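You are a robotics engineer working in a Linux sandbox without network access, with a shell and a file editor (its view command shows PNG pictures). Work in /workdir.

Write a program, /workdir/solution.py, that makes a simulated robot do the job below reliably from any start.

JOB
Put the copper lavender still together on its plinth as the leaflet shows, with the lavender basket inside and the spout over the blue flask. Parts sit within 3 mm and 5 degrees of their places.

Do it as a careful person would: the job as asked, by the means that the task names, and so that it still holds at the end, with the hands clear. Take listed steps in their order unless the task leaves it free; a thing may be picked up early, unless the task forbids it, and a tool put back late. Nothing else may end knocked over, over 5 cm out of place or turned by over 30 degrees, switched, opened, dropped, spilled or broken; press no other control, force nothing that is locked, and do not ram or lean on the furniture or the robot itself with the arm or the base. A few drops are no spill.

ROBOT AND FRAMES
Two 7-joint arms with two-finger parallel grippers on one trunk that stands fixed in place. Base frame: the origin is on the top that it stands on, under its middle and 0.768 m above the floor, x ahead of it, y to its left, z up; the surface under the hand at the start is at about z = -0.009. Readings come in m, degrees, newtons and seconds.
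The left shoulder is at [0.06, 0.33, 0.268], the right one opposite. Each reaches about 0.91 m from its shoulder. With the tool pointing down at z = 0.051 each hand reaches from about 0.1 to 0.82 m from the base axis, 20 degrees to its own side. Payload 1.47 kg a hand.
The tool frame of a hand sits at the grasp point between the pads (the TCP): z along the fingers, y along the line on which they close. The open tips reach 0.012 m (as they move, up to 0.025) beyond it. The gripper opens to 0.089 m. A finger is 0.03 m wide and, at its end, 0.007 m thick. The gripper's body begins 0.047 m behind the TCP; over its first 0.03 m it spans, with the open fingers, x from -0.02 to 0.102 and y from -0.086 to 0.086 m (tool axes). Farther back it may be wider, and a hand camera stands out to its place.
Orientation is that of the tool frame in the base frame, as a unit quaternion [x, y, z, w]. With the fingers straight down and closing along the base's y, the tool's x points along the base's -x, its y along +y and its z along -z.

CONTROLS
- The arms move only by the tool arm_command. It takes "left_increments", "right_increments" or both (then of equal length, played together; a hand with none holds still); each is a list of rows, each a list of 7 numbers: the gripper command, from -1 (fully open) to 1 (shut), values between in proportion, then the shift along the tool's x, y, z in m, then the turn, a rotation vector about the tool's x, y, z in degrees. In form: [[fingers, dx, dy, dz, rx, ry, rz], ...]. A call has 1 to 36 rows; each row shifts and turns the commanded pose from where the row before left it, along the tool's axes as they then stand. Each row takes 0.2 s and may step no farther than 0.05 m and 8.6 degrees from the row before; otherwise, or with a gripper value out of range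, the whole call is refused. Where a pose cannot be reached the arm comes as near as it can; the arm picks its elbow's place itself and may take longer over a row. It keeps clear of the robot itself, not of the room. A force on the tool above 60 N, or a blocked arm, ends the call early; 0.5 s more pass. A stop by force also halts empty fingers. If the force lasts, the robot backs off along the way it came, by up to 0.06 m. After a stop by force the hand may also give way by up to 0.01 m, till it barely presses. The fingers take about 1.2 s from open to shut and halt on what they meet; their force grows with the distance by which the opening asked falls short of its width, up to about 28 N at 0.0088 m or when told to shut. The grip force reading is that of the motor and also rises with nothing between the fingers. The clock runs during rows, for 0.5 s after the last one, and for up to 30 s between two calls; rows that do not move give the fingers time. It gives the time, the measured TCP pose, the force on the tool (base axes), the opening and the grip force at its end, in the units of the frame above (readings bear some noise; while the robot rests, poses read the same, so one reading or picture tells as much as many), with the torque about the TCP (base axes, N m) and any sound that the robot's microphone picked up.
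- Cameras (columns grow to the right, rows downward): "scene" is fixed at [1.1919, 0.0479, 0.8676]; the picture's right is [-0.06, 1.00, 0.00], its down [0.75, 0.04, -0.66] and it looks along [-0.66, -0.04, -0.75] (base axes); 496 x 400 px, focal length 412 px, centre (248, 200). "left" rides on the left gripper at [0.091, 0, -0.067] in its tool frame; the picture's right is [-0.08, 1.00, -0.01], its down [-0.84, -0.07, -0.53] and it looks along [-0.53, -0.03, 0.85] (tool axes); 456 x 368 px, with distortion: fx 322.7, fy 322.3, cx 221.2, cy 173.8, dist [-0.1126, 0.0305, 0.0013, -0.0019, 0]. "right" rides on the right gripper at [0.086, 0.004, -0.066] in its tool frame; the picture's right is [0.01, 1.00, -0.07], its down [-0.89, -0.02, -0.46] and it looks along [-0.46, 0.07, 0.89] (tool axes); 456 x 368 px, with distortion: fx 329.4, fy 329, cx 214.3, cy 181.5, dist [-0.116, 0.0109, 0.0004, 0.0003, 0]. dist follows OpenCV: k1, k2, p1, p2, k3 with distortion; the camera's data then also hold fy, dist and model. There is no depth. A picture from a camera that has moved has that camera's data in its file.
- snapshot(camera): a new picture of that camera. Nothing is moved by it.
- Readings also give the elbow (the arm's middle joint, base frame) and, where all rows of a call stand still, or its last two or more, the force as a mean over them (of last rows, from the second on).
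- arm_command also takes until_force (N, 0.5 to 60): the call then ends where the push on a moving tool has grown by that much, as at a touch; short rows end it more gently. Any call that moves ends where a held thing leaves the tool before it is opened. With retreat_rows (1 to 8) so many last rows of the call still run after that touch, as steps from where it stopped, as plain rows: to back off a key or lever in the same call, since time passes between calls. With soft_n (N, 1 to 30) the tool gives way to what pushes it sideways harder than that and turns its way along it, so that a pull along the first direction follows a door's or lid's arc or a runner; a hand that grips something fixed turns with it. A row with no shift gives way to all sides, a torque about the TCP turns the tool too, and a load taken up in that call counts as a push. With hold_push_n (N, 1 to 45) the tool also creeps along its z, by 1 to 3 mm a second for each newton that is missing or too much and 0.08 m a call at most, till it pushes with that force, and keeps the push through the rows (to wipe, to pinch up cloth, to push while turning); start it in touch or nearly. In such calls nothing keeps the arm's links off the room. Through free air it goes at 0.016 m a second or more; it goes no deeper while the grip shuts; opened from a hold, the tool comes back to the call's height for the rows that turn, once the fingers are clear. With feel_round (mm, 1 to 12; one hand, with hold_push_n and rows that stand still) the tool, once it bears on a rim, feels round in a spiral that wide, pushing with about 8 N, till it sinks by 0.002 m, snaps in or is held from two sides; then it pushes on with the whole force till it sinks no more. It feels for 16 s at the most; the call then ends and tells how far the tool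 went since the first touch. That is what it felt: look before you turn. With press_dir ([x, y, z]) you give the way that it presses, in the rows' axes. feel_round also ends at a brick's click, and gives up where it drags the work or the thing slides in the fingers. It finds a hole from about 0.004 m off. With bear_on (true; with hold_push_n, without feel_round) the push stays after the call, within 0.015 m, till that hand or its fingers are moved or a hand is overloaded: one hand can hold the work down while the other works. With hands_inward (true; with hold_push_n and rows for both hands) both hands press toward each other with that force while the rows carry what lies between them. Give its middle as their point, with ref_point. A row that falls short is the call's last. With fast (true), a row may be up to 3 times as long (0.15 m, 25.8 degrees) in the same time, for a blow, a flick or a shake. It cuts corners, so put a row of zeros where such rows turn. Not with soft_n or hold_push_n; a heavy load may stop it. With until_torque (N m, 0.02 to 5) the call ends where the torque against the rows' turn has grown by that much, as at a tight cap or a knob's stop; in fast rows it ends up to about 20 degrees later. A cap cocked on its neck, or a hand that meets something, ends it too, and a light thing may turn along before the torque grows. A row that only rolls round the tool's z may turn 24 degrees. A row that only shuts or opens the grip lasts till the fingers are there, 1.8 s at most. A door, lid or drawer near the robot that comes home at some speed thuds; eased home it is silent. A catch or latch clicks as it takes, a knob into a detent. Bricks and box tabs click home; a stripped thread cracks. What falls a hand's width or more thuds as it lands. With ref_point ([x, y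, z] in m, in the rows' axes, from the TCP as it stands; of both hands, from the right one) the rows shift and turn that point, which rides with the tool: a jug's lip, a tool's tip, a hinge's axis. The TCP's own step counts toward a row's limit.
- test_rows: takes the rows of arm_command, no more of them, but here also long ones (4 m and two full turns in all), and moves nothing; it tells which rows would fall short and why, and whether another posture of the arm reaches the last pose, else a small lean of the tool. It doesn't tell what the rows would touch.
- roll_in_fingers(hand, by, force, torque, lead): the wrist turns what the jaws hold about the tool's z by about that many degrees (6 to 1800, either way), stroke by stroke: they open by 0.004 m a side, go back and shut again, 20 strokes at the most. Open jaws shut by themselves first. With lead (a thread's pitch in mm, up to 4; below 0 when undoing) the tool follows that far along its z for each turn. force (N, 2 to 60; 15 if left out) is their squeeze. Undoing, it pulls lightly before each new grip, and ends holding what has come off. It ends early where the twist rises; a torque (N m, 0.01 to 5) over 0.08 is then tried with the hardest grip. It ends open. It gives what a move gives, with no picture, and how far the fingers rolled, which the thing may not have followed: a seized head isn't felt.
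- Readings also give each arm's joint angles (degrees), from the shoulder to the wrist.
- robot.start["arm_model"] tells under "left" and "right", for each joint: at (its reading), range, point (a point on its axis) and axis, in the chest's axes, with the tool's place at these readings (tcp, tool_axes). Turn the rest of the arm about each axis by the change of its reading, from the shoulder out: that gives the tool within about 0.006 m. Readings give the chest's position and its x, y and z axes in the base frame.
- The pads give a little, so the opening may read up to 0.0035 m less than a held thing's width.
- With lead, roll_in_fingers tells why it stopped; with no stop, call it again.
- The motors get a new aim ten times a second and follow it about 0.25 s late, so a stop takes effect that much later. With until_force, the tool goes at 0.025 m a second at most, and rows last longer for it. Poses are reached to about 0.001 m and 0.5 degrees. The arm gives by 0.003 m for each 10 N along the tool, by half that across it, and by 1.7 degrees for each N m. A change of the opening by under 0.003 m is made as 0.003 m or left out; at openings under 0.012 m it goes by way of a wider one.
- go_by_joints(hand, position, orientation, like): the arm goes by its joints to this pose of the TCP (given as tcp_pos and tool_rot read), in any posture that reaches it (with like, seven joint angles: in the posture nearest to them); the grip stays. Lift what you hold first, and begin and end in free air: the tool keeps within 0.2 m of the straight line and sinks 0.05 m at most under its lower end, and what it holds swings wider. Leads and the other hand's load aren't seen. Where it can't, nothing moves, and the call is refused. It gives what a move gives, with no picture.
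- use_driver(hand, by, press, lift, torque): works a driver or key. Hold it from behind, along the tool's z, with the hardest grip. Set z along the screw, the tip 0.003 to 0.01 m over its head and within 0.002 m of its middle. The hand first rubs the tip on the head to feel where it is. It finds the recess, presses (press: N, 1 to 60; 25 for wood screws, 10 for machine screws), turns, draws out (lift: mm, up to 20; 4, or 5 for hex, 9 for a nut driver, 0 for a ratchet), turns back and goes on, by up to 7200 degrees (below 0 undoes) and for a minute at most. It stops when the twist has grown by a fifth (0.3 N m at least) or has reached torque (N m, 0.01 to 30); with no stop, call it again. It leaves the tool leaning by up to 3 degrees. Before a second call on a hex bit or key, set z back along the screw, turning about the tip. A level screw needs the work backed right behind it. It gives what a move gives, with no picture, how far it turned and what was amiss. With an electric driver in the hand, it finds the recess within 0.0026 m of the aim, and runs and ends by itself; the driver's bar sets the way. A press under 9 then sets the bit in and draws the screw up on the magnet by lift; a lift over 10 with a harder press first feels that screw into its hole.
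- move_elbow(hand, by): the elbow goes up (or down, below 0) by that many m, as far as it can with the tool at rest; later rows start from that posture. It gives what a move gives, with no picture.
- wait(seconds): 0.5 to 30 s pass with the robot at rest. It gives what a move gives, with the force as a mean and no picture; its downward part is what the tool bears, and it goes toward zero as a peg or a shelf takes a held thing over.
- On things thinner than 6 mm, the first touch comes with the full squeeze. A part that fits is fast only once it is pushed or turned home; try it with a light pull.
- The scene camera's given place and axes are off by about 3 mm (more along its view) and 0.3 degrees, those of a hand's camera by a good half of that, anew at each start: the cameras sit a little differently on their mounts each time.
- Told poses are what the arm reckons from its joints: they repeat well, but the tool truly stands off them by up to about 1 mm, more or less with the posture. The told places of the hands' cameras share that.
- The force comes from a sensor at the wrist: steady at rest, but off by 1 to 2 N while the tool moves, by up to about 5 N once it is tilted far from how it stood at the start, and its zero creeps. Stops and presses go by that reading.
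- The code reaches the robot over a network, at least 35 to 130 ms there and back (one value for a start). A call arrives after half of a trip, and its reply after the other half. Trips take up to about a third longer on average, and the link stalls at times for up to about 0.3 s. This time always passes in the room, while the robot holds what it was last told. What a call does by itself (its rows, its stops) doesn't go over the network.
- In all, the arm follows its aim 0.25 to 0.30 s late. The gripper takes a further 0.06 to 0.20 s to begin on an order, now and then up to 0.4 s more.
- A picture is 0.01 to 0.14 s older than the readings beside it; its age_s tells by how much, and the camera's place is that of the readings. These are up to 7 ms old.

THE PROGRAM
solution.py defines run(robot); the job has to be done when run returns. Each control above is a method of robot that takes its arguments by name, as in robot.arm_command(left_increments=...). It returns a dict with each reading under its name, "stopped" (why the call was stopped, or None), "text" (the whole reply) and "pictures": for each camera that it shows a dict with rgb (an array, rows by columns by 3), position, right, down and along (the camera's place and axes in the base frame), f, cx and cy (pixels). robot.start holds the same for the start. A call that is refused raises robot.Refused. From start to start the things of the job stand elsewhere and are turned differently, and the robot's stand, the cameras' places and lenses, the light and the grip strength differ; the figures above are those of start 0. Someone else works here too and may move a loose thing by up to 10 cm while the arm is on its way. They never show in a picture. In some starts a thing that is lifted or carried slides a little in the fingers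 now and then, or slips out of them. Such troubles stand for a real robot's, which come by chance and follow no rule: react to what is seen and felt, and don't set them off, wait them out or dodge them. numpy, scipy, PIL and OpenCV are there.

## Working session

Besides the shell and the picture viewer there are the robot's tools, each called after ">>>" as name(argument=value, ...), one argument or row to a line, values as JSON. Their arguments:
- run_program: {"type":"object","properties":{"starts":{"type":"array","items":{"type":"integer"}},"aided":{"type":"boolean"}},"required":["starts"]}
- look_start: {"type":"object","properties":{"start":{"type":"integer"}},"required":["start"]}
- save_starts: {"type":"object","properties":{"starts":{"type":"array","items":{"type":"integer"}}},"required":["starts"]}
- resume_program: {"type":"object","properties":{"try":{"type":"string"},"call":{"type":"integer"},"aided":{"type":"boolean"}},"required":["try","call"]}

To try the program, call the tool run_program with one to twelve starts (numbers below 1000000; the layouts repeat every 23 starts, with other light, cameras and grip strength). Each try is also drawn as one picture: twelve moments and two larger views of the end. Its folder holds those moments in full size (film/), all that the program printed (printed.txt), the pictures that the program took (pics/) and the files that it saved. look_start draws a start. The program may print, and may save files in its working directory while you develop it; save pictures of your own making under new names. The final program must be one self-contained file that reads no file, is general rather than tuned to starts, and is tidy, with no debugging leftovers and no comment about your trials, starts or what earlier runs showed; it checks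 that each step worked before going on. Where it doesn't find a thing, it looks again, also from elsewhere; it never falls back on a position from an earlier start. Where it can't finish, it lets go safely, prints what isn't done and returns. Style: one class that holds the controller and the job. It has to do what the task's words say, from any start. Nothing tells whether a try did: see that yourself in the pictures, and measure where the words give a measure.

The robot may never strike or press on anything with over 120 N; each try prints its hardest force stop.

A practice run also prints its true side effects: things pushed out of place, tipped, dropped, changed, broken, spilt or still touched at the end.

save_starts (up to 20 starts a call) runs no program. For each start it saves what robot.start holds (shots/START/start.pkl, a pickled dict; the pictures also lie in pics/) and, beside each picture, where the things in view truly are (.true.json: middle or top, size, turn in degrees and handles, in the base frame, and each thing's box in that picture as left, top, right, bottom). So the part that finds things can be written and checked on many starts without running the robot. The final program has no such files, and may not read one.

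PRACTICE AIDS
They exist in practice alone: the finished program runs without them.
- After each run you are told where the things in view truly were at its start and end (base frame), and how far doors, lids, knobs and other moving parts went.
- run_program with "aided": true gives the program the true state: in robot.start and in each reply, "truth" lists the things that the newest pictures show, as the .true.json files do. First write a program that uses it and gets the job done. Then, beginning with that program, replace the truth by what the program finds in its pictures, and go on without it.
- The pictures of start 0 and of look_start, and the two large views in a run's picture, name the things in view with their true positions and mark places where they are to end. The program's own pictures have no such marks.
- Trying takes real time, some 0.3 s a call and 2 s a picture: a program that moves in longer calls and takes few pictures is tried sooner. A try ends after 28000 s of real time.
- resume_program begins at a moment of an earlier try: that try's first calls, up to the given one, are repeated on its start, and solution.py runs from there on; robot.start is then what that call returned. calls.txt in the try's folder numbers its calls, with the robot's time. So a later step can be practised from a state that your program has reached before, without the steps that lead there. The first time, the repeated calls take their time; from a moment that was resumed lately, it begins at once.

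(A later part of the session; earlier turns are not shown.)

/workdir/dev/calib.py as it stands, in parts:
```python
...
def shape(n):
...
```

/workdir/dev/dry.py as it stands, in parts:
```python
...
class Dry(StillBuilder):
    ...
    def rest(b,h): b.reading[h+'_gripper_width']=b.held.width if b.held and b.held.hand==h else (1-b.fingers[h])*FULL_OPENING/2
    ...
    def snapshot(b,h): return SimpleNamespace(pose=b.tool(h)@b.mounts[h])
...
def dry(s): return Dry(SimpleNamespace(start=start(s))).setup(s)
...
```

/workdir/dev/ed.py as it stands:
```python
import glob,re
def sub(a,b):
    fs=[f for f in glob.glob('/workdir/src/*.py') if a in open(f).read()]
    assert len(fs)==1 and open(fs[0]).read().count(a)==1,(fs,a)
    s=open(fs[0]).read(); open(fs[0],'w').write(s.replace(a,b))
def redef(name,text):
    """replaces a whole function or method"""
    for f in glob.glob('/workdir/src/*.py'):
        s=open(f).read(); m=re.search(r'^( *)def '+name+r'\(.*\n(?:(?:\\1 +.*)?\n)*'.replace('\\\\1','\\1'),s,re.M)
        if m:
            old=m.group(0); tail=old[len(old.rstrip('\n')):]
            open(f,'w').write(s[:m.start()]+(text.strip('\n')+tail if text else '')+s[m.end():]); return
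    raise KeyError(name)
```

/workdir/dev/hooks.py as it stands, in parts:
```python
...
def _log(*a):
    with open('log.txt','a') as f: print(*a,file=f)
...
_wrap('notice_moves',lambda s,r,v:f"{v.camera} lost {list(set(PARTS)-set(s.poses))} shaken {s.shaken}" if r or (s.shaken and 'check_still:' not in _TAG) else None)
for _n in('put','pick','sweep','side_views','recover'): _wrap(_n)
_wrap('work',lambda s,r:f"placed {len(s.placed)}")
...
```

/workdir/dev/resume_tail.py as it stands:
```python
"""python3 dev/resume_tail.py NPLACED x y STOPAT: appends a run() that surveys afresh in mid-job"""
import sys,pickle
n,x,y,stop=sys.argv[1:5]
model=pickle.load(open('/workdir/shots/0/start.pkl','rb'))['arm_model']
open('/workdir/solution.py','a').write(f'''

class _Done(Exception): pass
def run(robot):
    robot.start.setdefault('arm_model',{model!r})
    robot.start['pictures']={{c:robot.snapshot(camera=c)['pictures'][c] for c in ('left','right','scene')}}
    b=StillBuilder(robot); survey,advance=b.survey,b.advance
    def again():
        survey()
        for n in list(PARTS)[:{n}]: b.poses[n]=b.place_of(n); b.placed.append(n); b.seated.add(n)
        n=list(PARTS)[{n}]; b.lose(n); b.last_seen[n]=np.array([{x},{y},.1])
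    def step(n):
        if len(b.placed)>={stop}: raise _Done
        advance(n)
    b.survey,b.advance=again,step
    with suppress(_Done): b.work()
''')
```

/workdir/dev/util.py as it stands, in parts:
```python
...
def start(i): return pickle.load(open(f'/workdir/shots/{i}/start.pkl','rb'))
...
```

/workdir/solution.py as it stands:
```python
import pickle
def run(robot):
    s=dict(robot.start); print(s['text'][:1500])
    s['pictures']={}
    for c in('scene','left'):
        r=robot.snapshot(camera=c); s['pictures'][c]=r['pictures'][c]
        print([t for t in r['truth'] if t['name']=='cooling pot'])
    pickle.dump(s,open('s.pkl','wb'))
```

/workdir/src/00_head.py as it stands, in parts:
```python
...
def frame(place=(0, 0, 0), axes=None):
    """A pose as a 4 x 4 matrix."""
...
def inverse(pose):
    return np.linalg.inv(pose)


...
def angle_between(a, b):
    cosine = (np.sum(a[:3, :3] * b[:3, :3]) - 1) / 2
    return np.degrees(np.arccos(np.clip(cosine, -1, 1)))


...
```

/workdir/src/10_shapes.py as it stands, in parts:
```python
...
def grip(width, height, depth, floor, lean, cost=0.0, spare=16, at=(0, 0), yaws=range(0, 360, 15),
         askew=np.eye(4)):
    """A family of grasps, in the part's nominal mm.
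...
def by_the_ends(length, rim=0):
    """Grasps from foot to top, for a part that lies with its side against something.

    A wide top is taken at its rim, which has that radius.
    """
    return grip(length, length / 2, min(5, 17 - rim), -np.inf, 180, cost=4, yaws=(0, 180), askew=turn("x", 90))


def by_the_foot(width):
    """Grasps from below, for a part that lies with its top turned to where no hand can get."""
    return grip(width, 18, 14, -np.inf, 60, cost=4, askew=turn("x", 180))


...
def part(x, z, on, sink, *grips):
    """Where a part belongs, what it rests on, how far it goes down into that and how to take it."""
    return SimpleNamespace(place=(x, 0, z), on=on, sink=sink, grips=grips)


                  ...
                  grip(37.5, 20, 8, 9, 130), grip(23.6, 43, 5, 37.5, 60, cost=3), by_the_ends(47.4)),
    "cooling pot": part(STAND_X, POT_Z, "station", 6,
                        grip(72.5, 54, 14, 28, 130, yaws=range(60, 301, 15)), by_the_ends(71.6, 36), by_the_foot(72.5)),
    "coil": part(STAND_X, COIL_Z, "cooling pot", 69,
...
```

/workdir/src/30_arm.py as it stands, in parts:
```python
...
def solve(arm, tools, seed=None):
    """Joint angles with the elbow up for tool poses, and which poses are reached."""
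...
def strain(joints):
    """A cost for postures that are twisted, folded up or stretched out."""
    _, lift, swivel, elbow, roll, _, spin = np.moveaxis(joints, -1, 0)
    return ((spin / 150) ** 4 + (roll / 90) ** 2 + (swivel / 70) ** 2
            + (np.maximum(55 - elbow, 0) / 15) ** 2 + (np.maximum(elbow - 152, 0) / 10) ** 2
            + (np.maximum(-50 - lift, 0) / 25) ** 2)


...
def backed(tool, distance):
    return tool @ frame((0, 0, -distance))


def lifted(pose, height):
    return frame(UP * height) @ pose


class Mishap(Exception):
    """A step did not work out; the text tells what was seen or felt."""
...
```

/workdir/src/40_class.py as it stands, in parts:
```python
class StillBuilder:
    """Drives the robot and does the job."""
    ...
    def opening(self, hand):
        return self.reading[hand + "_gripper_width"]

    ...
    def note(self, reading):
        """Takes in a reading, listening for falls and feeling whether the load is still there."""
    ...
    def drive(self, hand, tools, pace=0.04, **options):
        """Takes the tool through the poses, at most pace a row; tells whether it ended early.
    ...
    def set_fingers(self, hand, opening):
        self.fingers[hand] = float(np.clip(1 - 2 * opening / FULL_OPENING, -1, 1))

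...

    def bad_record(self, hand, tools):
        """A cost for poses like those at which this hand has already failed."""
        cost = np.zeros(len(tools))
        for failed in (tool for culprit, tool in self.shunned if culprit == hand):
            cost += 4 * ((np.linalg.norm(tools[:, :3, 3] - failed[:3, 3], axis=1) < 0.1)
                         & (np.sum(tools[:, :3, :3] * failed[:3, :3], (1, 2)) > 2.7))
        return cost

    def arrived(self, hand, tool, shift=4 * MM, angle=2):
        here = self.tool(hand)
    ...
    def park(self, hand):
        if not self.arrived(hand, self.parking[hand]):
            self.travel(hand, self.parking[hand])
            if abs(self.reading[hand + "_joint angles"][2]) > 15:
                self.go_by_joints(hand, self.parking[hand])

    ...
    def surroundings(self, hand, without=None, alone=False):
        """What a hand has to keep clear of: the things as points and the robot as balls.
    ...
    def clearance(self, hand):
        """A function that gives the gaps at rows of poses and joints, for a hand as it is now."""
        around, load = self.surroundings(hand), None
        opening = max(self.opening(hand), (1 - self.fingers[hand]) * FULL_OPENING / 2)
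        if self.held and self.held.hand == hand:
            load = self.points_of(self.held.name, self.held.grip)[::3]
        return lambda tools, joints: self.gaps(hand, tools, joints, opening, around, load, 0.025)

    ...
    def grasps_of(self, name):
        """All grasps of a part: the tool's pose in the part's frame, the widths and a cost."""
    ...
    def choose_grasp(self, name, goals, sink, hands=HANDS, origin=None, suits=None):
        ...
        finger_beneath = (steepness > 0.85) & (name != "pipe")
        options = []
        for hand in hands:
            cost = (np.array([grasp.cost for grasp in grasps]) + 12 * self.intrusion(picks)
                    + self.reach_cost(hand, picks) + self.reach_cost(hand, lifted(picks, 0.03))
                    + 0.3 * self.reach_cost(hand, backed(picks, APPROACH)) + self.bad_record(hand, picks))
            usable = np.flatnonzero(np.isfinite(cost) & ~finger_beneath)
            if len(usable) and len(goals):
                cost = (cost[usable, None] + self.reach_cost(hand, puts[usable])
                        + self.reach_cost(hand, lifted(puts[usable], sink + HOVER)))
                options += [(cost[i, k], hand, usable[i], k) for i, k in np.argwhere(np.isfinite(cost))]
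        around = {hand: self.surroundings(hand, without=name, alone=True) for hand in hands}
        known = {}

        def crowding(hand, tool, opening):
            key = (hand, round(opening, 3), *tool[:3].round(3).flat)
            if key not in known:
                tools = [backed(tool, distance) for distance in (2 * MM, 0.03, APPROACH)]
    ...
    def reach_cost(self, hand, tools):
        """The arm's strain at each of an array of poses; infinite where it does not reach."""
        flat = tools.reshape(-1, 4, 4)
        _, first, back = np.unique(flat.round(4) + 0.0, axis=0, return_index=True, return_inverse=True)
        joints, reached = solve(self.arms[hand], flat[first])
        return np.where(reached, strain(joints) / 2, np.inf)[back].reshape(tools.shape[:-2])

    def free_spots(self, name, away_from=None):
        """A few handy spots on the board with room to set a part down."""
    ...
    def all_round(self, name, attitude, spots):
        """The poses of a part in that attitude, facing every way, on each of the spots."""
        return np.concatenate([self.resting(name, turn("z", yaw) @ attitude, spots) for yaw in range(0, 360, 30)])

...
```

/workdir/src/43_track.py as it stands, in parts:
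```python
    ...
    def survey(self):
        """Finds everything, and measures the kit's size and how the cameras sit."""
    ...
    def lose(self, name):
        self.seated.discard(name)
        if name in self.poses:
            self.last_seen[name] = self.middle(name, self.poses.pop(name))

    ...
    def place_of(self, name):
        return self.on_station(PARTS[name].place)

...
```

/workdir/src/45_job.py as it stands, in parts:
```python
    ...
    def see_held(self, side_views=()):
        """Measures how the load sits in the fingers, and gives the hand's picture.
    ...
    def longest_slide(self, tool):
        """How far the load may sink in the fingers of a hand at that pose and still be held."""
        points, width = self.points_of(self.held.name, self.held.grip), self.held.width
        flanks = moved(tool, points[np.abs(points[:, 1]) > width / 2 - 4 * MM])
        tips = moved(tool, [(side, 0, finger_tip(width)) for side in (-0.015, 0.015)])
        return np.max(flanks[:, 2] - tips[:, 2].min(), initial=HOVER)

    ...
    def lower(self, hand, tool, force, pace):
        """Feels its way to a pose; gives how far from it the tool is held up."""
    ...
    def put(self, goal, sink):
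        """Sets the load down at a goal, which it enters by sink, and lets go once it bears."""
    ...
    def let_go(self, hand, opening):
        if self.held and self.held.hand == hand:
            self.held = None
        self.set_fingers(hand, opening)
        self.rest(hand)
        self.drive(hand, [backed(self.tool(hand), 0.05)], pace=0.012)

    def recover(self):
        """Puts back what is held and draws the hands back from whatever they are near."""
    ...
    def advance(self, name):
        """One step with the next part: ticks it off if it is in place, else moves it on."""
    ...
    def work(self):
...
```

```bash
cd /workdir/dev && python3 - <<'EOF'
from ed import *
sub('''    "cooling pot": part(STAND_X, POT_Z, "station", 6,
                        grip(72.5, 54, 14, 28, 130, yaws=range(60, 301, 15)), by_the_ends(71.6, 36), by_the_foot(72.5)),''',
'''    "cooling pot": part(STAND_X, POT_Z, "station", 6, grip(72.5, 54, 14, 28, 130, yaws=range(60, 301, 15)),
                        by_the_ends(71.6, 36), by_the_foot(72.5)),''')
redef('bad_record','''
    def bad_record(self, hand, tools):
        """A cost for each of an array of poses that is like one at which this hand has already failed."""
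        cost = np.zeros(tools.shape[:-2])
        for failed in (tool for culprit, tool in self.shunned if culprit == hand):
            cost += 4 * ((np.linalg.norm(tools[..., :3, 3] - failed[:3, 3], axis=-1) < 0.1)
                         & (np.sum(tools[..., :3, :3] * failed[:3, :3], (-2, -1)) > 2.7))
        return cost
''')
sub('''                cost = (cost[usable, None] + self.reach_cost(hand, puts[usable])
''','''                cost = (cost[usable, None] + self.reach_cost(hand, puts[usable]) + self.bad_record(hand, puts[usable])
''')
EOF
cat > mk292.py <<'EOF'
from dry import *
b=dry(1028)
for o in list(PARTS)[:7]: b.poses[o]=b.place_of(o); b.placed.append(o)
n='cooling pot'
R0=frame(axes=Rotation.from_quat([0.045,0.905,0.02,-0.422]).as_matrix())
g=min(b.grasps_of(n),key=lambda g:angle_between(b.poses[n]@g.tool,R0)+g.cost/100); print(b.poses[n]@g.tool)
st=dict(poses=b.poses,scale=b.scale,placed=b.placed,mounts=b.mounts,parking=b.parking)
open('/workdir/solution.py','a').write(f'''

class _Done(Exception): pass
def run(robot):
    st,tool,model=_pk.loads({pickle.dumps((st,g.tool,start(1028)['arm_model']))!r})
    robot.start.setdefault('arm_model',model)
    b=StillBuilder(robot); vars(b).update(st); n='cooling pot'; b.fingers['left']=1.
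    b.held=SimpleNamespace(name=n,hand='left',width=.074,origin=b.poses[n],depth=0,taken=inverse(tool),grip=inverse(tool),squarely=True)
    b.see_held(); print('slid',np.linalg.norm((inverse(b.held.grip)-tool)[:3,3]))
    b.recover(); b.park('left'); b.snapshot('scene'); print(_T[n])
    robot.start.update(robot.wait(seconds=.5))
    robot.start['pictures']={{c:robot.snapshot(camera=c)['pictures'][c] for c in ('left','right','scene')}}
    b=StillBuilder(robot); survey,advance=b.survey,b.advance
    def again():
        survey()
        for n in list(PARTS)[:7]: b.poses[n]=b.place_of(n); b.placed.append(n); b.seated.add(n)
        n=list(PARTS)[7]; b.lose(n); b.last_seen[n]=np.array([.02,-.13,.1])
    def step(n):
        if len(b.placed)>=8: raise _Done
        advance(n)
    b.survey,b.advance=again,step
    with suppress(_Done): b.work()
''')
EOF
cd /workdir && python3 dev/build.py hooks && cd dev && OMP_NUM_THREADS=1 python3 mk292.py; awk 'length>120' ../src/*.py
```

```text
2269 lines
[[-0.64  0.1  -0.76  0.02]
 [ 0.07  0.99  0.08 -0.13]
 [ 0.77  0.   -0.64  0.06]
 [ 0.    0.    0.    1.  ]]
```

>>> resume_program(
  try="027_start1028",
  call=292,
  aided=true,
)

```text
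start 1028: the program ran to its end; ended at 854 s after 142 calls; force stops 0; side effects: none; picture: runs/032_start1028/film.png
truly, at the start (base frame, m): spirit burner middle [0.583, 0.269, 0.023], turned 10.0 degrees; iron fire ring middle [0.154, 0.002, 0.032], turned 59.0 degrees; copper boiler middle [0.566, 0.451, 0.044], turned -179.0 degrees; copper column middle [0.191, -0.279, 0.038], turned 48.0 degrees; lavender basket middle [0.767, 0.321, 0.038], turned -68.0 degrees; onion dome middle [0.341, -0.135, 0.044], turned -113.0 degrees; blue essence flask middle [0.479, -0.065, 0.03], turned -4.0 degrees; cooling pot middle [0.006, -0.148, 0.042], turned -126.0 degrees; cooling coil middle [0.692, 0.255, 0.063], turned -37.0 degrees; swan neck pipe middle [0.516, 0.047, 0.06], turned 48.0 degrees; leaflet middle [0.371, 0.539, 0.127], turned 46.0 degrees; still plinth middle [0.379, 0.131, 0.05], turned 48.0 degrees; still parts board middle [0.415, 0.098, 0.033], turned 48.0 degrees
truly, at the end (base frame, m): iron fire ring middle [0.316, 0.06, 0.049], turned 11.0 degrees; copper boiler middle [0.317, 0.06, 0.105], turned 128.0 degrees; copper column middle [0.317, 0.06, 0.164], turned 3.0 degrees; onion dome middle [0.317, 0.06, 0.224], turned -92.0 degrees; blue essence flask middle [0.462, 0.222, 0.047], turned 147.0 degrees; cooling pot middle [0.424, 0.179, 0.127], turned 48.0 degrees; cooling coil middle [0.692, 0.255, 0.063], turned -37.0 degrees; swan neck pipe middle [0.516, 0.047, 0.06], turned 48.0 degrees; still plinth middle [0.379, 0.13, 0.05], turned 48.0 degrees; still parts board middle [0.415, 0.098, 0.033], turned 48.0 degrees
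slid 0.031131796397430453
{'name': 'cooling pot', 'centre': [0.639, 0.276, 0.042], 'size': [0.121, 0.075, 0.072], 'yaw': 28.0, 'tilt': 0, 'foot_top_z': [0.006, 0.078]}
```

```bash
cd /workdir; cut -c1-230 runs/032_start1028/log.txt; cat src/43_track.py | sed -n 1,240p
```

```text
[539s v0 cpu0.4] see_held:cooling pot err [ 5.1 -5.2 -0.4] tilt 0.1/0 dyaw 14.2 grip [-62.6   0.4  60.9] [-120.   -50.     0.3] w 76.0 q [16. 21. 35. 18. 15. 69.]
[540s v1 cpu0.1] see_held:cooling pot err [ 5.1 -5.2 -0.4] tilt 0.1/0 dyaw 14.1 grip [-62.6   0.4  60.9] [-120.   -50.     0.3] w 76.0 q [69.]
[540s v1 cpu5.3] route:left NONE [  73.9 -134.4  115.8] [  25.9 -130.2  107.1]
[540s v1 cpu3.7] route:left NONE [  73.9 -134.4  115.8] [  73.9 -134.4  490. ]
[540s v1 cpu3.7] swing_over:left [  73.9 -134.4  115.8]
[540s v1 cpu5.1] route:left NONE [  73.9 -134.4  115.8] [  25.9 -130.2  107.1]
[567s v1 cpu3.5] swing_over:left [322.2 513.9 489.7]
[567s v1 cpu5.2] route:left NONE [322.2 513.9 489.7] [  25.9 -130.2  107.1]
   MISHAP ['', 'recover:cooling pot', 'put:cooling pot'] the left hand did not get to its pose
[583s v1 cpu0.0] lower:left 341.7
[699s v15 cpu72.0] survey: err [0.4 0.3 1.3] tilt 0.0/0 dyaw -0.1 scale [103.   99.5] missing ['basket', 'burner', 'column']
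[752s v24 cpu40.2] seek:cooling pot err [ 1.4 -0.1  0.2] tilt 0.2/0 dyaw 0.1 at [620 264   6] tilt 0.2 q 0.85/95
[798s v27 cpu1.7] inspect:cooling pot err [1.2 1.  0.9] tilt 0.0/0 dyaw 0.7 at [620 265   7] tilt 0.0 q 0.73/1
[814s v30 cpu1.8] inspect:coil err [ 0.7 -0.3  1.9] tilt 0.0/0 dyaw 0.2 at [692 254   7] tilt 0.0 q 0.53/2
[814s v30 cpu1.2] choose_grasp:cooling pot goals 1 cost 1.5 left lean 15 w 74.7 grip [-13.9  -0.   55. ]
[830s v33 cpu0.2] see_held:cooling pot err [0.7 0.4 0.9] tilt 0.3/0 dyaw 0.2 grip [-14.2  -0.2  55. ] [-150.5  -14.7    0.1] w 75.2 q [70. 63. 62.]
[834s v34 cpu0.2] see_held:cooling pot err [ 0.7 -0.   1.2] tilt 0.0/0 dyaw -0.3 grip [-14.   -0.2  55. ] [-150.6  -14.7   -0.1] w 75.2 q [59. 56.]
[840s v34 cpu0.0] lower:left 8.4
[854s v37 cpu1.8] inspect:cooling pot err [1.5 0.5 0.8] tilt 0.0/0 dyaw -1.0 off [ 0.  -0.9  0.9] tilt 0.0 yaw -0.8 misfit 0.37 q 0.70/1
    # ------------------------------------------------------------ keeping track

    def find_station(self, views):
        """Finds the board with the plinth, looking from above as well if need be."""
        for hand in (*HANDS, None):
            self.scale, self.mount_fix = np.ones(2), {camera: np.eye(4) for camera in self.mount_fix}
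            guess = (self.spot_station(views), doubt_of(15, 6, 0.01, 3))
            self.poses = self.fit(views, {"station": guess}, (8, 5, 3, 2, 1.5, 1), calibrate=True)
            if self.agreement("station", views, self.poses["station"]).mean() > POOR_MATCH:
                return
            if hand:
                above = frame((0.55, 0, 0.42)) @ hand_attitude(180, -30)
                self.go_by_joints(hand, above)
                views.append(self.snapshot(hand))
                self.go_by_joints(hand, self.parking[hand])
        self.poses = {}
        raise Mishap("the plinth was not found")

    def sweep(self, places):
        """Pictures from above of places in the station's nominal mm, and of their mirror images."""
        views = []
        for side, (x, y) in product((-1, 1), places):
            with suppress(Mishap):
                views.append(self.look(self.on_station((side * x, y, 0))[:3, 3], 0.4, 5))
        for hand in HANDS:
            self.park(hand)
        return views + [self.snapshot("scene")]

    def survey(self):
        """Finds everything, and measures the kit's size and how the cameras sit."""
        views = [self.make_view(*shown) for shown in self.robot.start["pictures"].items()]
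        for hand in HANDS:
            self.swing_over(hand, self.parking[hand])
            self.mounts[hand] = inverse(self.tool(hand)) @ self.snapshot(hand).told
        views.append(self.snapshot("scene"))
        self.find_station(views)
        self.learn_colours(views)
        self.take_stock(views, ["leaflet"])
        self.choose_parking()
        views = self.sweep(OVER_THE_BOARD)
        self.calibrate(views, ["station"])
        self.learn_colours(views)
        self.take_stock(views, SEARCH_ORDER)
        self.choose_parking()
        for hand in HANDS:
            close = []
            for x, slant in ((-20, 0), (-60, 30), (0, 45)):
                with suppress(Mishap):
                    close.append(self.look(self.on_station((x, 0, 40))[:3, 3], 0.25, slant, [hand], close))
            views += close
        self.calibrate(views, ["station"])
        self.calibrate(views, [name for name in self.poses if name != "leaflet"], (1.5, 1, 0.7, 0.6))

    def calibrate(self, views, names, spreads=(6, 4, 2.5, 1.5, 1, 0.7)):
        guesses = {name: (self.poses[name], doubt_of(4, 4, 2 if name in PARTS else 0.01, 1)) for name in names}
        self.poses.update(self.fit(views, guesses, spreads, calibrate=True))

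    def lose(self, name):
        self.seated.discard(name)
        if name in self.poses:
            self.last_seen[name] = self.middle(name, self.poses.pop(name))

    def take_stock(self, views, names, near=None):
        for name in names:
            self.lose(name)
        for name in names:
            match = self.search(name, views, near)
            if match.quality > POOR_MATCH:
                self.poses[name] = match.pose

    def notice_moves(self, view):
        """Notes the parts that a picture no longer shows in their places; tells whether there are any."""
        gone = []
        for name in PARTS:
            if name in self.poses and COVERED_BY.get(name) not in self.placed:
                inner, paints, _ = probes(name)
                points = moved(self.poses[name] @ self.size_of(name), inner)
                others = {other: pose for other, pose in self.poses.items() if other != name}
                shown = self.unhidden(view, points, others)
                if (shown.mean() > 0.6 and self.paint_at(view, points[None, shown], paints[shown])[0] < 0.12
                        and self.agreement(name, [view], self.poses[name], spread=2).mean() < POOR_MATCH):
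                    gone.append(name)
        for name in gone:
            if name in self.placed:
                self.shaken = True
            else:
                self.lose(name)
        return any(name not in self.placed for name in gone)

    def seek(self, name, widely):
        """Looks for a part about where it was last seen and then, if widely, everywhere."""
        if name in self.last_seen:
            near = self.ground(self.in_station([self.last_seen.pop(name)]))[0]
            views = [self.look(near, 0.36, 5)]
            views.append(self.look(near, 0.36, 35, unlike=views))
            self.take_stock(views, [name], near)
        if widely and name not in self.poses:
            views = self.sweep(OVER_THE_BOARD)
            self.take_stock(views, [other for other in SEARCH_ORDER if other not in self.placed])
            if name not in self.poses:
                self.take_stock(views[:-1] + self.sweep(ROUND_THE_BOARD), [name])

    def close_views(self, name):
        """Pictures of a part from close by and from the sides that show its pose best."""
        views, pose = [], self.poses[name]
        target = self.middle(name, pose)
        for _ in range(5 if name == "coil" and tilt_of(pose) < 35 else 0):
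            views.append(self.look(target, 0.2, 15, unlike=views, along=[pose[:3, :3] @ PAST_THE_CUP]))
            fitted = self.match(name, views, pose, doubt_of(4, 1, 2, 1)).pose
            spun, lead = self.spun(name, views, fitted)
            if lead > CLEAR_LEAD or (name in self.seated and angle_between(spun, self.poses[name]) < 10):
                break
            pose = spun
        views = views or [self.look(target, 0.2, 5 if target[2] < 0.08 else 25)]
        broadside = [side * pose[:3, 1] - UP for side in (-1, 1)] if name == "pipe" else None
        for slant in (45, 35) if name in KEYED else (45,):
            views.append(self.look(target, 0.2, slant, unlike=views, along=broadside))
        return views

    def levelled(self, name, pose):
        """The nearest pose in which a part stands flat, or the pipe lies flat or stands in its pegs."""
        if name == "pipe" and tilt_of(pose) < 35:
            return self.on_station(PIPE_REST)
        axis = pose[:3, 1 if name == "pipe" else 2]
        righting = unit(np.cross(axis * np.copysign(1, axis[2]), UP)) * np.arccos(min(abs(axis[2]), 1))
        attitude = turn_about(np.zeros(3), righting) @ frame(axes=pose[:3, :3])
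        spot = self.ground(self.in_station([self.middle(name, pose)]))
        spot[:, 2] = (self.place_of(name)[2, 3] if self.in_seat(name, pose)
                      else min(spot[0, 2], self.poses["station"][2, 3]))
        return self.resting(name, attitude, spot)[0]

    def inspect(self, name):
        """Measures a part's pose from close by; tells whether it is there."""
        views, pose = self.close_views(name), self.poses[name]
        options = dict(anchors=["station"], slack=0.5 * MM)
        spin = name != "coil" or name not in self.seated
        match = self.match(name, views, pose, doubt_of(4, 3, 6, 6 if spin else 0.05), spin, **options)
        as_left = name in self.seated and not self.differs(name, match.pose, 4 * MM, 6)
        if match.quality < (FAINT_MATCH if as_left else FAIR_MATCH) or tilt_of(match.pose) > 8:
            other = self.search(name, views, self.middle(name, pose))
            if other.quality > match.quality + 0.05 * np.sign(tilt_of(other.pose) - tilt_of(match.pose) + 8):
                match = other
            if match.quality < POOR_MATCH + (0 if self.in_seat(name, match.pose) else 0.06):
                self.lose(name)
                return False
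        pose, flat = match.pose, self.levelled(name, match.pose)
        if not self.differs(name, flat, *((5 * MM, 9) if name == "pipe" else (3 * MM, 5)), known=pose):
            doubt = doubt_of(2, 1 if self.in_seat(name, pose) else 0.2, 0.01, 0.3 if spin else 0.05)
            pose = self.fit(views, {name: (flat, doubt)}, **options)[name]
        if name not in KEYED:
            pose = pose @ turn("z", np.degrees(np.arctan2(pose[2, 1], pose[2, 0])))
        if not spin:
            spun, lead = self.spun(name, views, pose)
            pose = spun if lead > CLEAR_LEAD and angle_between(spun, pose) > 8 else pose
        self.poses[name] = pose
        self.notice_moves(views[-1])
        return name in self.poses

    def locate(self, name):
        """Finds a part's exact pose, wherever it has got to."""
        self.decoys = []
        for attempt in range(4):
            if attempt > 1 and name in self.last_seen:
                self.decoys.append(self.last_seen.pop(name))
            if name not in self.poses:
                self.seek(name, widely=True)
            self.poses.setdefault(name, self.place_of(name))
            if self.inspect(name):
                return
        raise NotFound(f"the {name} was not found")

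    def place_of(self, name):
        return self.on_station(PARTS[name].place)

    def in_seat(self, name, pose):
        return np.linalg.norm((pose - self.place_of(name))[:2, 3]) < 0.02

    def differs(self, name, pose, shift, angle, known=None):
        """Whether a pose is further than that from a part's known pose."""
        known = self.poses[name] if known is None else known
        turned = (angle_between(pose, known) if name in KEYED
                  else np.degrees(np.linalg.norm(pose[:3, 2] - known[:3, 2])))
        return np.linalg.norm(self.middle(name, pose) - self.middle(name, known)) > shift or turned > angle

    def misfit(self, name):
        """How far a part is from its place, as a share of what the job allows.

        Its seat sets its height, so that only a plainly wrong height counts. The pipe is
        judged at its legs, which take the dome and the coil with them.
        """
        pose, place = self.poses[name], self.place_of(name)
        marks = grid((-PIPE_HALF, PIPE_HALF) if name == "pipe" else [0], [0], [HEIGHT[name] / 2])
        shift = np.linalg.norm(moved((pose - place) @ self.size_of(name), marks) * [1, 1, 0.7], axis=1).max()
        angle = angle_between(pose, place) if name in KEYED else tilt_of(pose)
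        return max(shift / ALLOWED_SHIFT, angle / ALLOWED_ANGLE)

    def sits_well(self, name):
        """Whether a part is in its place with a margin, which shrinks with each try at it."""
        tries = self.seatings[name]
        spout_off = abs(yaw_of(inverse(self.place_of(name)) @ self.poses[name])) * (name == "cooling pot")
        share = min((0.68 if name == "pipe" else 0.55) + 0.1 * tries, 1)
        return self.misfit(name) < share and spout_off < 1.2 + 0.8 * tries

    def overview(self):
        """Pictures of the plinth and the still from three sides."""
        views = []
        for x in (FIRE_X, FLASK_X - 40, 0):
            views.append(self.look(self.on_station((x, 0, 110))[:3, 3], 0.3, 50, unlike=views))
        return views

    def track_station(self, views):
        """Follows the board, with all that is on it, if it has been pushed; tells whether it has."""
        known = self.poses["station"]
        pose = self.fit(views, {"station": (known, doubt_of(6, 0.01, 0.01, 1.5))}, (8, 5, 3, 2, 1, 0.7))["station"]
        before, after = (self.agreement("station", views, either).mean() for either in (known, pose))
        pushed = after > before and (np.linalg.norm((pose - known)[:3, 3]) > 2 * MM
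                                     or angle_between(pose, known) > 0.6)
        for name in set(self.poses) - {"leaflet"} if pushed else ():
            self.poses[name] = pose @ inverse(known) @ self.poses[name]
        return pushed

    def check_still(self):
        """Looks over what has been built from the top down, and strikes off what is out of place."""
        views = self.overview()
        self.track_station(views)
        for name in reversed(PARTS):
            if name not in self.placed or COVERED_BY.get(name) in self.placed:
                continue
            pose = self.poses[name]
            match = self.match(name, views, pose, doubt_of(2, 1, 2, 0.05 if name == "coil" else 2),
                               name == "cooling pot", anchors=["station"], slack=0.5 * MM)
            if match.quality < FAINT_MATCH or self.differs(name, match.pose, 2.5 * MM, 4):
                if not self.inspect(name) or self.misfit(name) > 1:
                    self.placed.remove(name)
        self.shaken = False
```

View /workdir/runs/032_start1028/film.png

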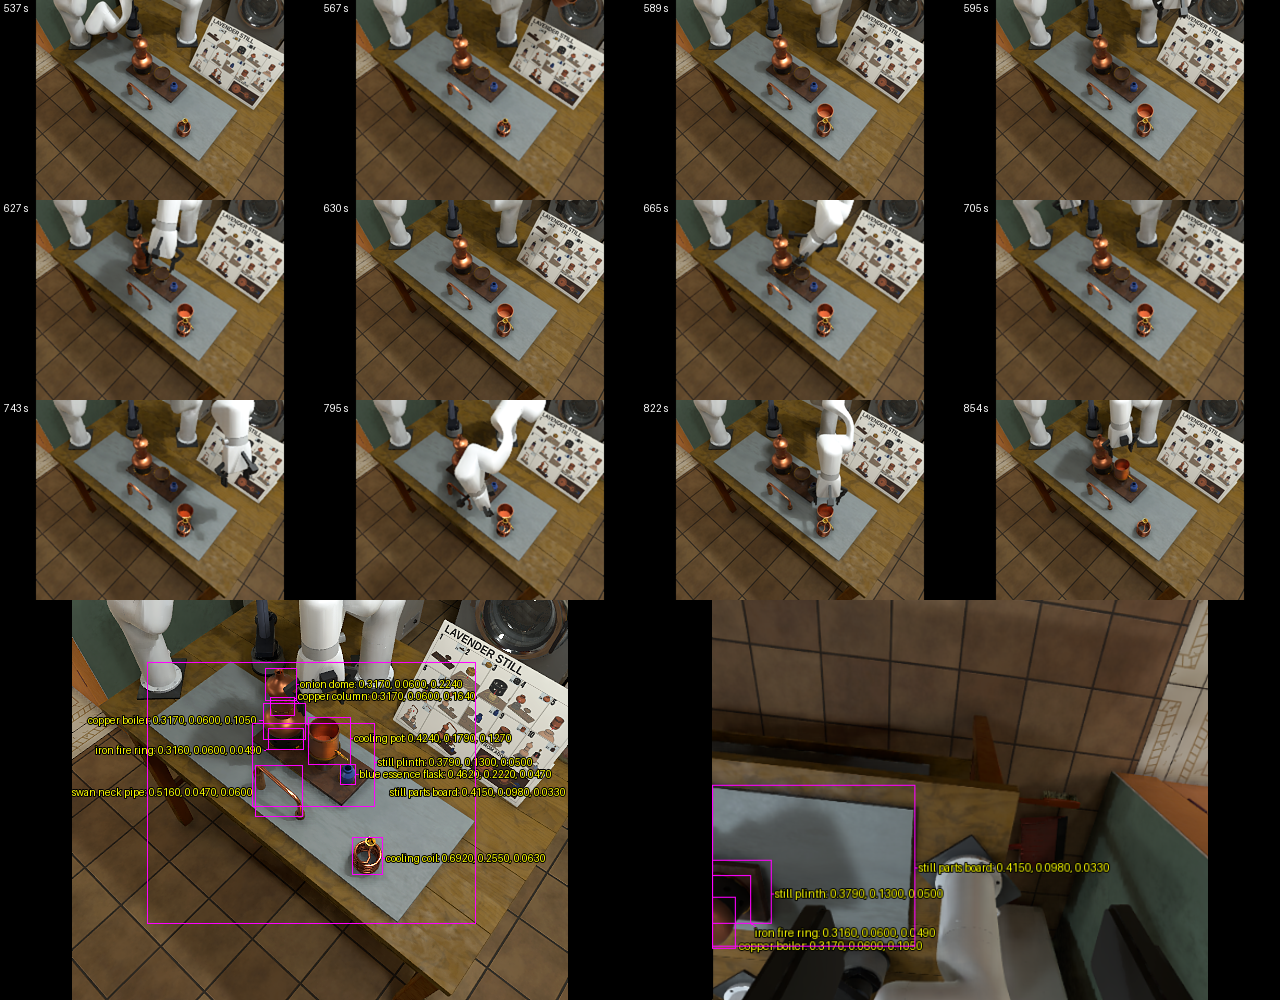

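```bash
cd /workdir/dev && grep -c "def haven" ../src/45_job.py; python3 - <<'EOF'
from ed import *
redef('recover','''
    def haven(self, rank):
        """A pose, and its sink, in which the load can be set down as it is held; rank 0 is the best.

        That is where it came from, or else a free spot on the board.
        """
        held, hand = self.held, self.held.hand
        spots = self.all_round(held.name, frame(axes=held.origin[:3, :3]), self.free_spots(held.name))
        goals, around = np.array([held.origin, *spots]), self.surroundings(hand)
        bearing = goals @ inverse(held.grip)
        cost = self.bad_record(hand, bearing)
        cost[0] -= 10 if held.name == "pipe" else 1
        for tools in (backed(bearing, 2 * MM), lifted(bearing, HOVER)):
            joints, reached = solve(self.arms[hand], tools)
            gaps = self.gaps(hand, tools, joints, held.width + RELEASE, around, far=0.02)
            cost += strain(joints) / 2 + np.abs(joints - self.joints(hand)).max(1) / 100 + 0.01 / gaps.clip(MM)
            cost[~reached | (gaps < 2.5 * MM)] = np.inf
        choice = np.argsort(cost, kind="stable")[rank]
        return goals[choice], 0 if choice else held.depth

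    def recover(self):
        """Sets down what is held and draws the hands back from whatever they are near."""
        for rank in range(4):
            with suppress(Mishap):
                if self.held:
                    self.see_held()
                    self.put(*self.haven(rank))
        if self.held:
            name, hand = self.held.name, self.held.hand
            self.held, self.shaken = None, True
            self.lose(name)
            self.lower(hand, lifted(self.tool(hand), -self.tool(hand)[2, 3]), 5, pace=0.004)
            self.let_go(hand, self.opening(hand) + RELEASE)
        self.note(self.robot.wait(seconds=1.5))
        for hand in HANDS:
            tool = backed(self.tool(hand), 0.04)
            joints, (reached,) = solve(self.arms[hand], [tool], self.joints(hand))
            if tool[2, 3] < 0.3 and reached and self.clearance(hand)([tool], joints)[0] > 0:
                self.drive(hand, [tool], pace=0.012)
''')
EOF
sed -i "s/^for _n in('put',/_wrap('haven',lambda s,r,k:f\"{k} {r[0][:3,3]*1000} sink {r[1]}\")\nfor _n in('put',/" hooks.py
cd /workdir && python3 dev/build.py hooks && cd dev && OMP_NUM_THREADS=1 python3 mk292.py; awk 'length>120' ../src/*.py; sed -n '/def let_go/,/def advance/p' ../src/45_job.py | head -20
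```

```text
0
2289 lines
[[-0.64  0.1  -0.76  0.02]
 [ 0.07  0.99  0.08 -0.13]
 [ 0.77  0.   -0.64  0.06]
 [ 0.    0.    0.    1.  ]]
    def let_go(self, hand, opening):
        if self.held and self.held.hand == hand:
            self.held = None
        self.set_fingers(hand, opening)
        self.rest(hand)
        self.drive(hand, [backed(self.tool(hand), 0.05)], pace=0.012)

    def haven(self, rank):
        """A pose, and its sink, in which the load can be set down as it is held; rank 0 is the best.

        That is where it came from, or else a free spot on the board.
        """
        held, hand = self.held, self.held.hand
        spots = self.all_round(held.name, frame(axes=held.origin[:3, :3]), self.free_spots(held.name))
        goals, around = np.array([held.origin, *spots]), self.surroundings(hand)
        bearing = goals @ inverse(held.grip)
        cost = self.bad_record(hand, bearing)
        cost[0] -= 10 if held.name == "pipe" else 1
        for tools in (backed(bearing, 2 * MM), lifted(bearing, HOVER)):
            joints, reached = solve(self.arms[hand], tools)
```

>>> resume_program(
  try="027_start1028",
  call=292,
  aided=true,
)

```text
start 1028: the program ran to its end; ended at 826 s after 140 calls; force stops 0; side effects: none; picture: runs/033_start1028/film.png
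truly, at the start (base frame, m): spirit burner middle [0.583, 0.269, 0.023], turned 10.0 degrees; iron fire ring middle [0.154, 0.002, 0.032], turned 59.0 degrees; copper boiler middle [0.566, 0.451, 0.044], turned -179.0 degrees; copper column middle [0.191, -0.279, 0.038], turned 48.0 degrees; lavender basket middle [0.767, 0.321, 0.038], turned -68.0 degrees; onion dome middle [0.341, -0.135, 0.044], turned -113.0 degrees; blue essence flask middle [0.479, -0.065, 0.03], turned -4.0 degrees; cooling pot middle [0.006, -0.148, 0.042], turned -126.0 degrees; cooling coil middle [0.692, 0.255, 0.063], turned -37.0 degrees; swan neck pipe middle [0.516, 0.047, 0.06], turned 48.0 degrees; leaflet middle [0.371, 0.539, 0.127], turned 46.0 degrees; still plinth middle [0.379, 0.131, 0.05], turned 48.0 degrees; still parts board middle [0.415, 0.098, 0.033], turned 48.0 degrees
truly, at the end (base frame, m): iron fire ring middle [0.316, 0.06, 0.049], turned 11.0 degrees; copper boiler middle [0.317, 0.06, 0.105], turned 128.0 degrees; copper column middle [0.317, 0.06, 0.164], turned 3.0 degrees; onion dome middle [0.317, 0.06, 0.224], turned -92.0 degrees; blue essence flask middle [0.462, 0.223, 0.047], turned 147.0 degrees; cooling pot middle [0.424, 0.179, 0.127], turned 48.0 degrees; cooling coil middle [0.692, 0.255, 0.063], turned -37.0 degrees; swan neck pipe middle [0.516, 0.047, 0.06], turned 48.0 degrees; still plinth middle [0.379, 0.131, 0.05], turned 48.0 degrees; still parts board middle [0.415, 0.098, 0.033], turned 48.0 degrees; leaflet middle [0.371, 0.539, 0.127], turned 46.0 degrees
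slid 0.031131796397430453
{'name': 'cooling pot', 'centre': [0.314, -0.2, 0.042], 'size': [0.121, 0.075, 0.072], 'yaw': -110.0, 'tilt': 0, 'foot_top_z': [0.006, 0.078]}
```

```bash
cd /workdir; cut -c1-200 runs/033_start1028/log.txt; grep -c thud runs/033_start1028/replies.txt; python3 dev/build.py hooks && python3 dev/resume_tail.py 7 0.05 -0.14 8; cat dev/drops.py
```

```text
[539s v0 cpu0.4] see_held:cooling pot err [ 5.1 -5.2 -0.4] tilt 0.1/0 dyaw 14.2 grip [-62.6   0.4  60.9] [-120.   -50.     0.3] w 76.0 q [16. 21. 35. 18. 15. 69.]
[540s v1 cpu0.2] see_held:cooling pot err [ 5.1 -5.2 -0.4] tilt 0.1/0 dyaw 14.1 grip [-62.6   0.4  60.9] [-120.   -50.     0.3] w 76.0 q [69.]
[540s v1 cpu0.3] haven:cooling pot 0 [ 322.2 -178.8    5. ] sink 0
[546s v2 cpu0.1] see_held:cooling pot err [ 7.6 -2.  -0.6] tilt 0.2/0 dyaw 14.1 grip [-62.6   0.5  61.3] [-120.   -50.     0.2] w 76.0 q [66.]
[551s v2 cpu0.0] lower:left 16.0
[672s v15 cpu80.3] survey: err [ 0.3 -0.4  1.3] tilt 0.1/0 dyaw -0.1 scale [103.1  99.6] missing ['basket', 'burner', 'column']
[724s v24 cpu42.9] seek:cooling pot err [ 0.5 -1.8  0.7] tilt 0.3/0 dyaw -0.5 at [ 322 -180    7] tilt 0.3 q 0.92/94
[768s v27 cpu1.6] inspect:cooling pot err [ 0.1 -1.4  0.8] tilt 0.0/0 dyaw 0.1 at [ 321 -179    7] tilt 0.0 q 0.67/1
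[768s v27 cpu0.6] choose_grasp:cooling pot goals 1 cost 0.1 left lean 0 w 74.7 grip [ 0.  -0.  56.9]
[795s v30 cpu0.2] see_held:cooling pot err [-0.4 -1.5  1.8] tilt 0.1/0 dyaw -0.3 grip [ 0.1 -1.  56.9] [-165.3    0.1   -0.2] w 76.5 q [73. 67. 67.]
[807s v31 cpu0.2] see_held:cooling pot err [1.2 0.4 1.8] tilt 0.3/0 dyaw -0.5 grip [ 0.3 -0.2 57. ] [-165.6   -0.2    0. ] w 76.5 q [63. 62.]
[812s v31 cpu0.0] lower:left 8.9
[826s v34 cpu1.8] inspect:cooling pot err [0.6 0.8 0.7] tilt 0.0/0 dyaw -0.3 off [-0.6 -0.6  0.7] tilt 0.1 yaw -0.2 misfit 0.31 q 0.70/1
0
2289 lines

# ---- injected drops (practice only)
import os as _os
_rng=np.random.default_rng(int(_os.getcwd().split('start')[-1]))
_DROP=set(_rng.choice(list(PARTS),4,replace=False))
_send0=StillBuilder.send
def _send(self,hand,rows,**o):
    if self.held and self.held.name in _DROP and _TAG[-1].startswith('put') and len(rows)>6 and not o:
        _DROP.discard(self.held.name); k=int(_rng.integers(0,4)); op=float(np.clip(1-2*(self.held.width+.012)/FULL_OPENING,-1,1))
        _log('   INJECT',self.held.name,k)
        self.robot.arm_command(**{hand+'_increments':[[1.0 if i<k else op,*map(float,r)] for i,r in enumerate(rows[:k+1])]+[[op,0,0,0,0,0,0]]*3+[[op,*map(float,r)] for r in rows[k+1:k+3]]})
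        r=self.robot.arm_command(**{hand+'_increments':[[1.0,0,0,0,0,0,0]]*2}); r['stopped']='left the tool'; self.note(r)
    return _send0(self,hand,rows,**o)
StillBuilder.send=_send
```

>>> resume_program(
  try="027_start1028",
  call=472,
  aided=true,
)

```text
start 1028: the program ran to its end; ended at 1672 s after 188 calls; force stops 0; side effects: none; picture: runs/034_start1028/film.png
truly, at the start (base frame, m): spirit burner middle [0.583, 0.269, 0.023], turned 10.0 degrees; iron fire ring middle [0.154, 0.002, 0.032], turned 59.0 degrees; copper boiler middle [0.566, 0.451, 0.044], turned -179.0 degrees; copper column middle [0.191, -0.279, 0.038], turned 48.0 degrees; lavender basket middle [0.767, 0.321, 0.038], turned -68.0 degrees; onion dome middle [0.341, -0.135, 0.044], turned -113.0 degrees; blue essence flask middle [0.479, -0.065, 0.03], turned -4.0 degrees; cooling pot middle [0.006, -0.148, 0.042], turned -126.0 degrees; cooling coil middle [0.692, 0.255, 0.063], turned -37.0 degrees; swan neck pipe middle [0.516, 0.047, 0.06], turned 48.0 degrees; leaflet middle [0.371, 0.539, 0.127], turned 46.0 degrees; still plinth middle [0.379, 0.131, 0.05], turned 48.0 degrees; still parts board middle [0.415, 0.098, 0.033], turned 48.0 degrees
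truly, at the end (base frame, m): iron fire ring middle [0.316, 0.06, 0.049], turned 11.0 degrees; copper boiler middle [0.317, 0.06, 0.105], turned 128.0 degrees; copper column middle [0.317, 0.06, 0.164], turned 3.0 degrees; onion dome middle [0.317, 0.06, 0.224], turned -92.0 degrees; blue essence flask middle [0.462, 0.223, 0.047], turned 147.0 degrees; cooling pot middle [0.423, 0.18, 0.127], turned 49.0 degrees; cooling coil middle [0.692, 0.255, 0.063], turned -37.0 degrees; swan neck pipe middle [0.516, 0.047, 0.06], turned 48.0 degrees; still plinth middle [0.379, 0.131, 0.05], turned 48.0 degrees; still parts board middle [0.416, 0.098, 0.033], turned 48.0 degrees; leaflet middle [0.371, 0.539, 0.127], turned 46.0 degrees
```

```bash
cd /workdir; grep "MISHAP\|NONE\|choose_grasp.*w " runs/034_start1028/log.txt | cut -c1-160 | tail -8; grep -c thud runs/034_start1028/replies.txt; cat > dev/slides.py <<'EOF'

# ---- injected long slides and mishaps (practice only)
import os as _os
_rng=np.random.default_rng(int(_os.getcwd().split('start')[-1]))
_SLIDE={'column','cooling pot'}; _FAIL=set(_rng.choice(list(PARTS),4,replace=False))
_take0,_hover0=StillBuilder.take_hold,StillBuilder.hover
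def _take(self,name,hand,grasp,pose):
    h=_take0(self,name,hand,grasp,pose)
    if name in _SLIDE:
        _SLIDE.discard(name); self.held=h; d=self.longest_slide(self.tool(hand))-_rng.uniform(.004,.02); self.held=None; _log('   INJECT slide',name,round(d*1000,1))
        self.set_fingers(hand,grasp.wide); self.rest(hand); self.drive(hand,[lifted(self.tool(hand),d)],pace=.01); self.set_fingers(hand,0); self.rest(hand)
    return h
def _hover(self,pose):
    _hover0(self,pose); n=self.held.name
    if n in _FAIL: _FAIL.discard(n); raise Mishap('INJECTED '+n)
StillBuilder.take_hold,StillBuilder.hover=_take,_hover
EOF
python3 dev/build.py hooks slides
```

```text
[1413s v20 cpu3.2] choose_grasp:cooling pot goals 12 cost 8.4 right lean 15 w 74.7 grip [13.9  0.  55.1]
[1413s v20 cpu2.4] choose_grasp:cooling pot goals 12 cost 5.0 left lean 60 w 74.7 grip [-46.6   0.   30.1]
[1413s v20 cpu1.7] choose_grasp:cooling pot goals 12 cost 5.3 left lean 50 w 74.7 grip [-41.3  -0.   37.7]
[1413s v20 cpu1.8] choose_grasp:cooling pot goals 1 cost 17.6 right lean 90 w 71.4 grip [-0.  35.7 37.1]
[1512s v27 cpu1.3] choose_grasp:cooling pot goals 1 cost 6.6 right lean 15 w 74.7 grip [13.9  0.  55.1]
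[1512s v27 cpu2.7] choose_grasp:cooling pot goals 96 cost 5.5 right lean 15 w 74.7 grip [13.9  0.  55.1]
[1570s v34 cpu0.6] choose_grasp:cooling pot goals 1 cost 0.0 left lean 0 w 74.7 grip [ 0. -0. 57.]
[1620s v41 cpu0.5] choose_grasp:cooling pot goals 1 cost 0.0 right lean 0 w 74.7 grip [ 0. -0. 57.]
0
2305 lines
```

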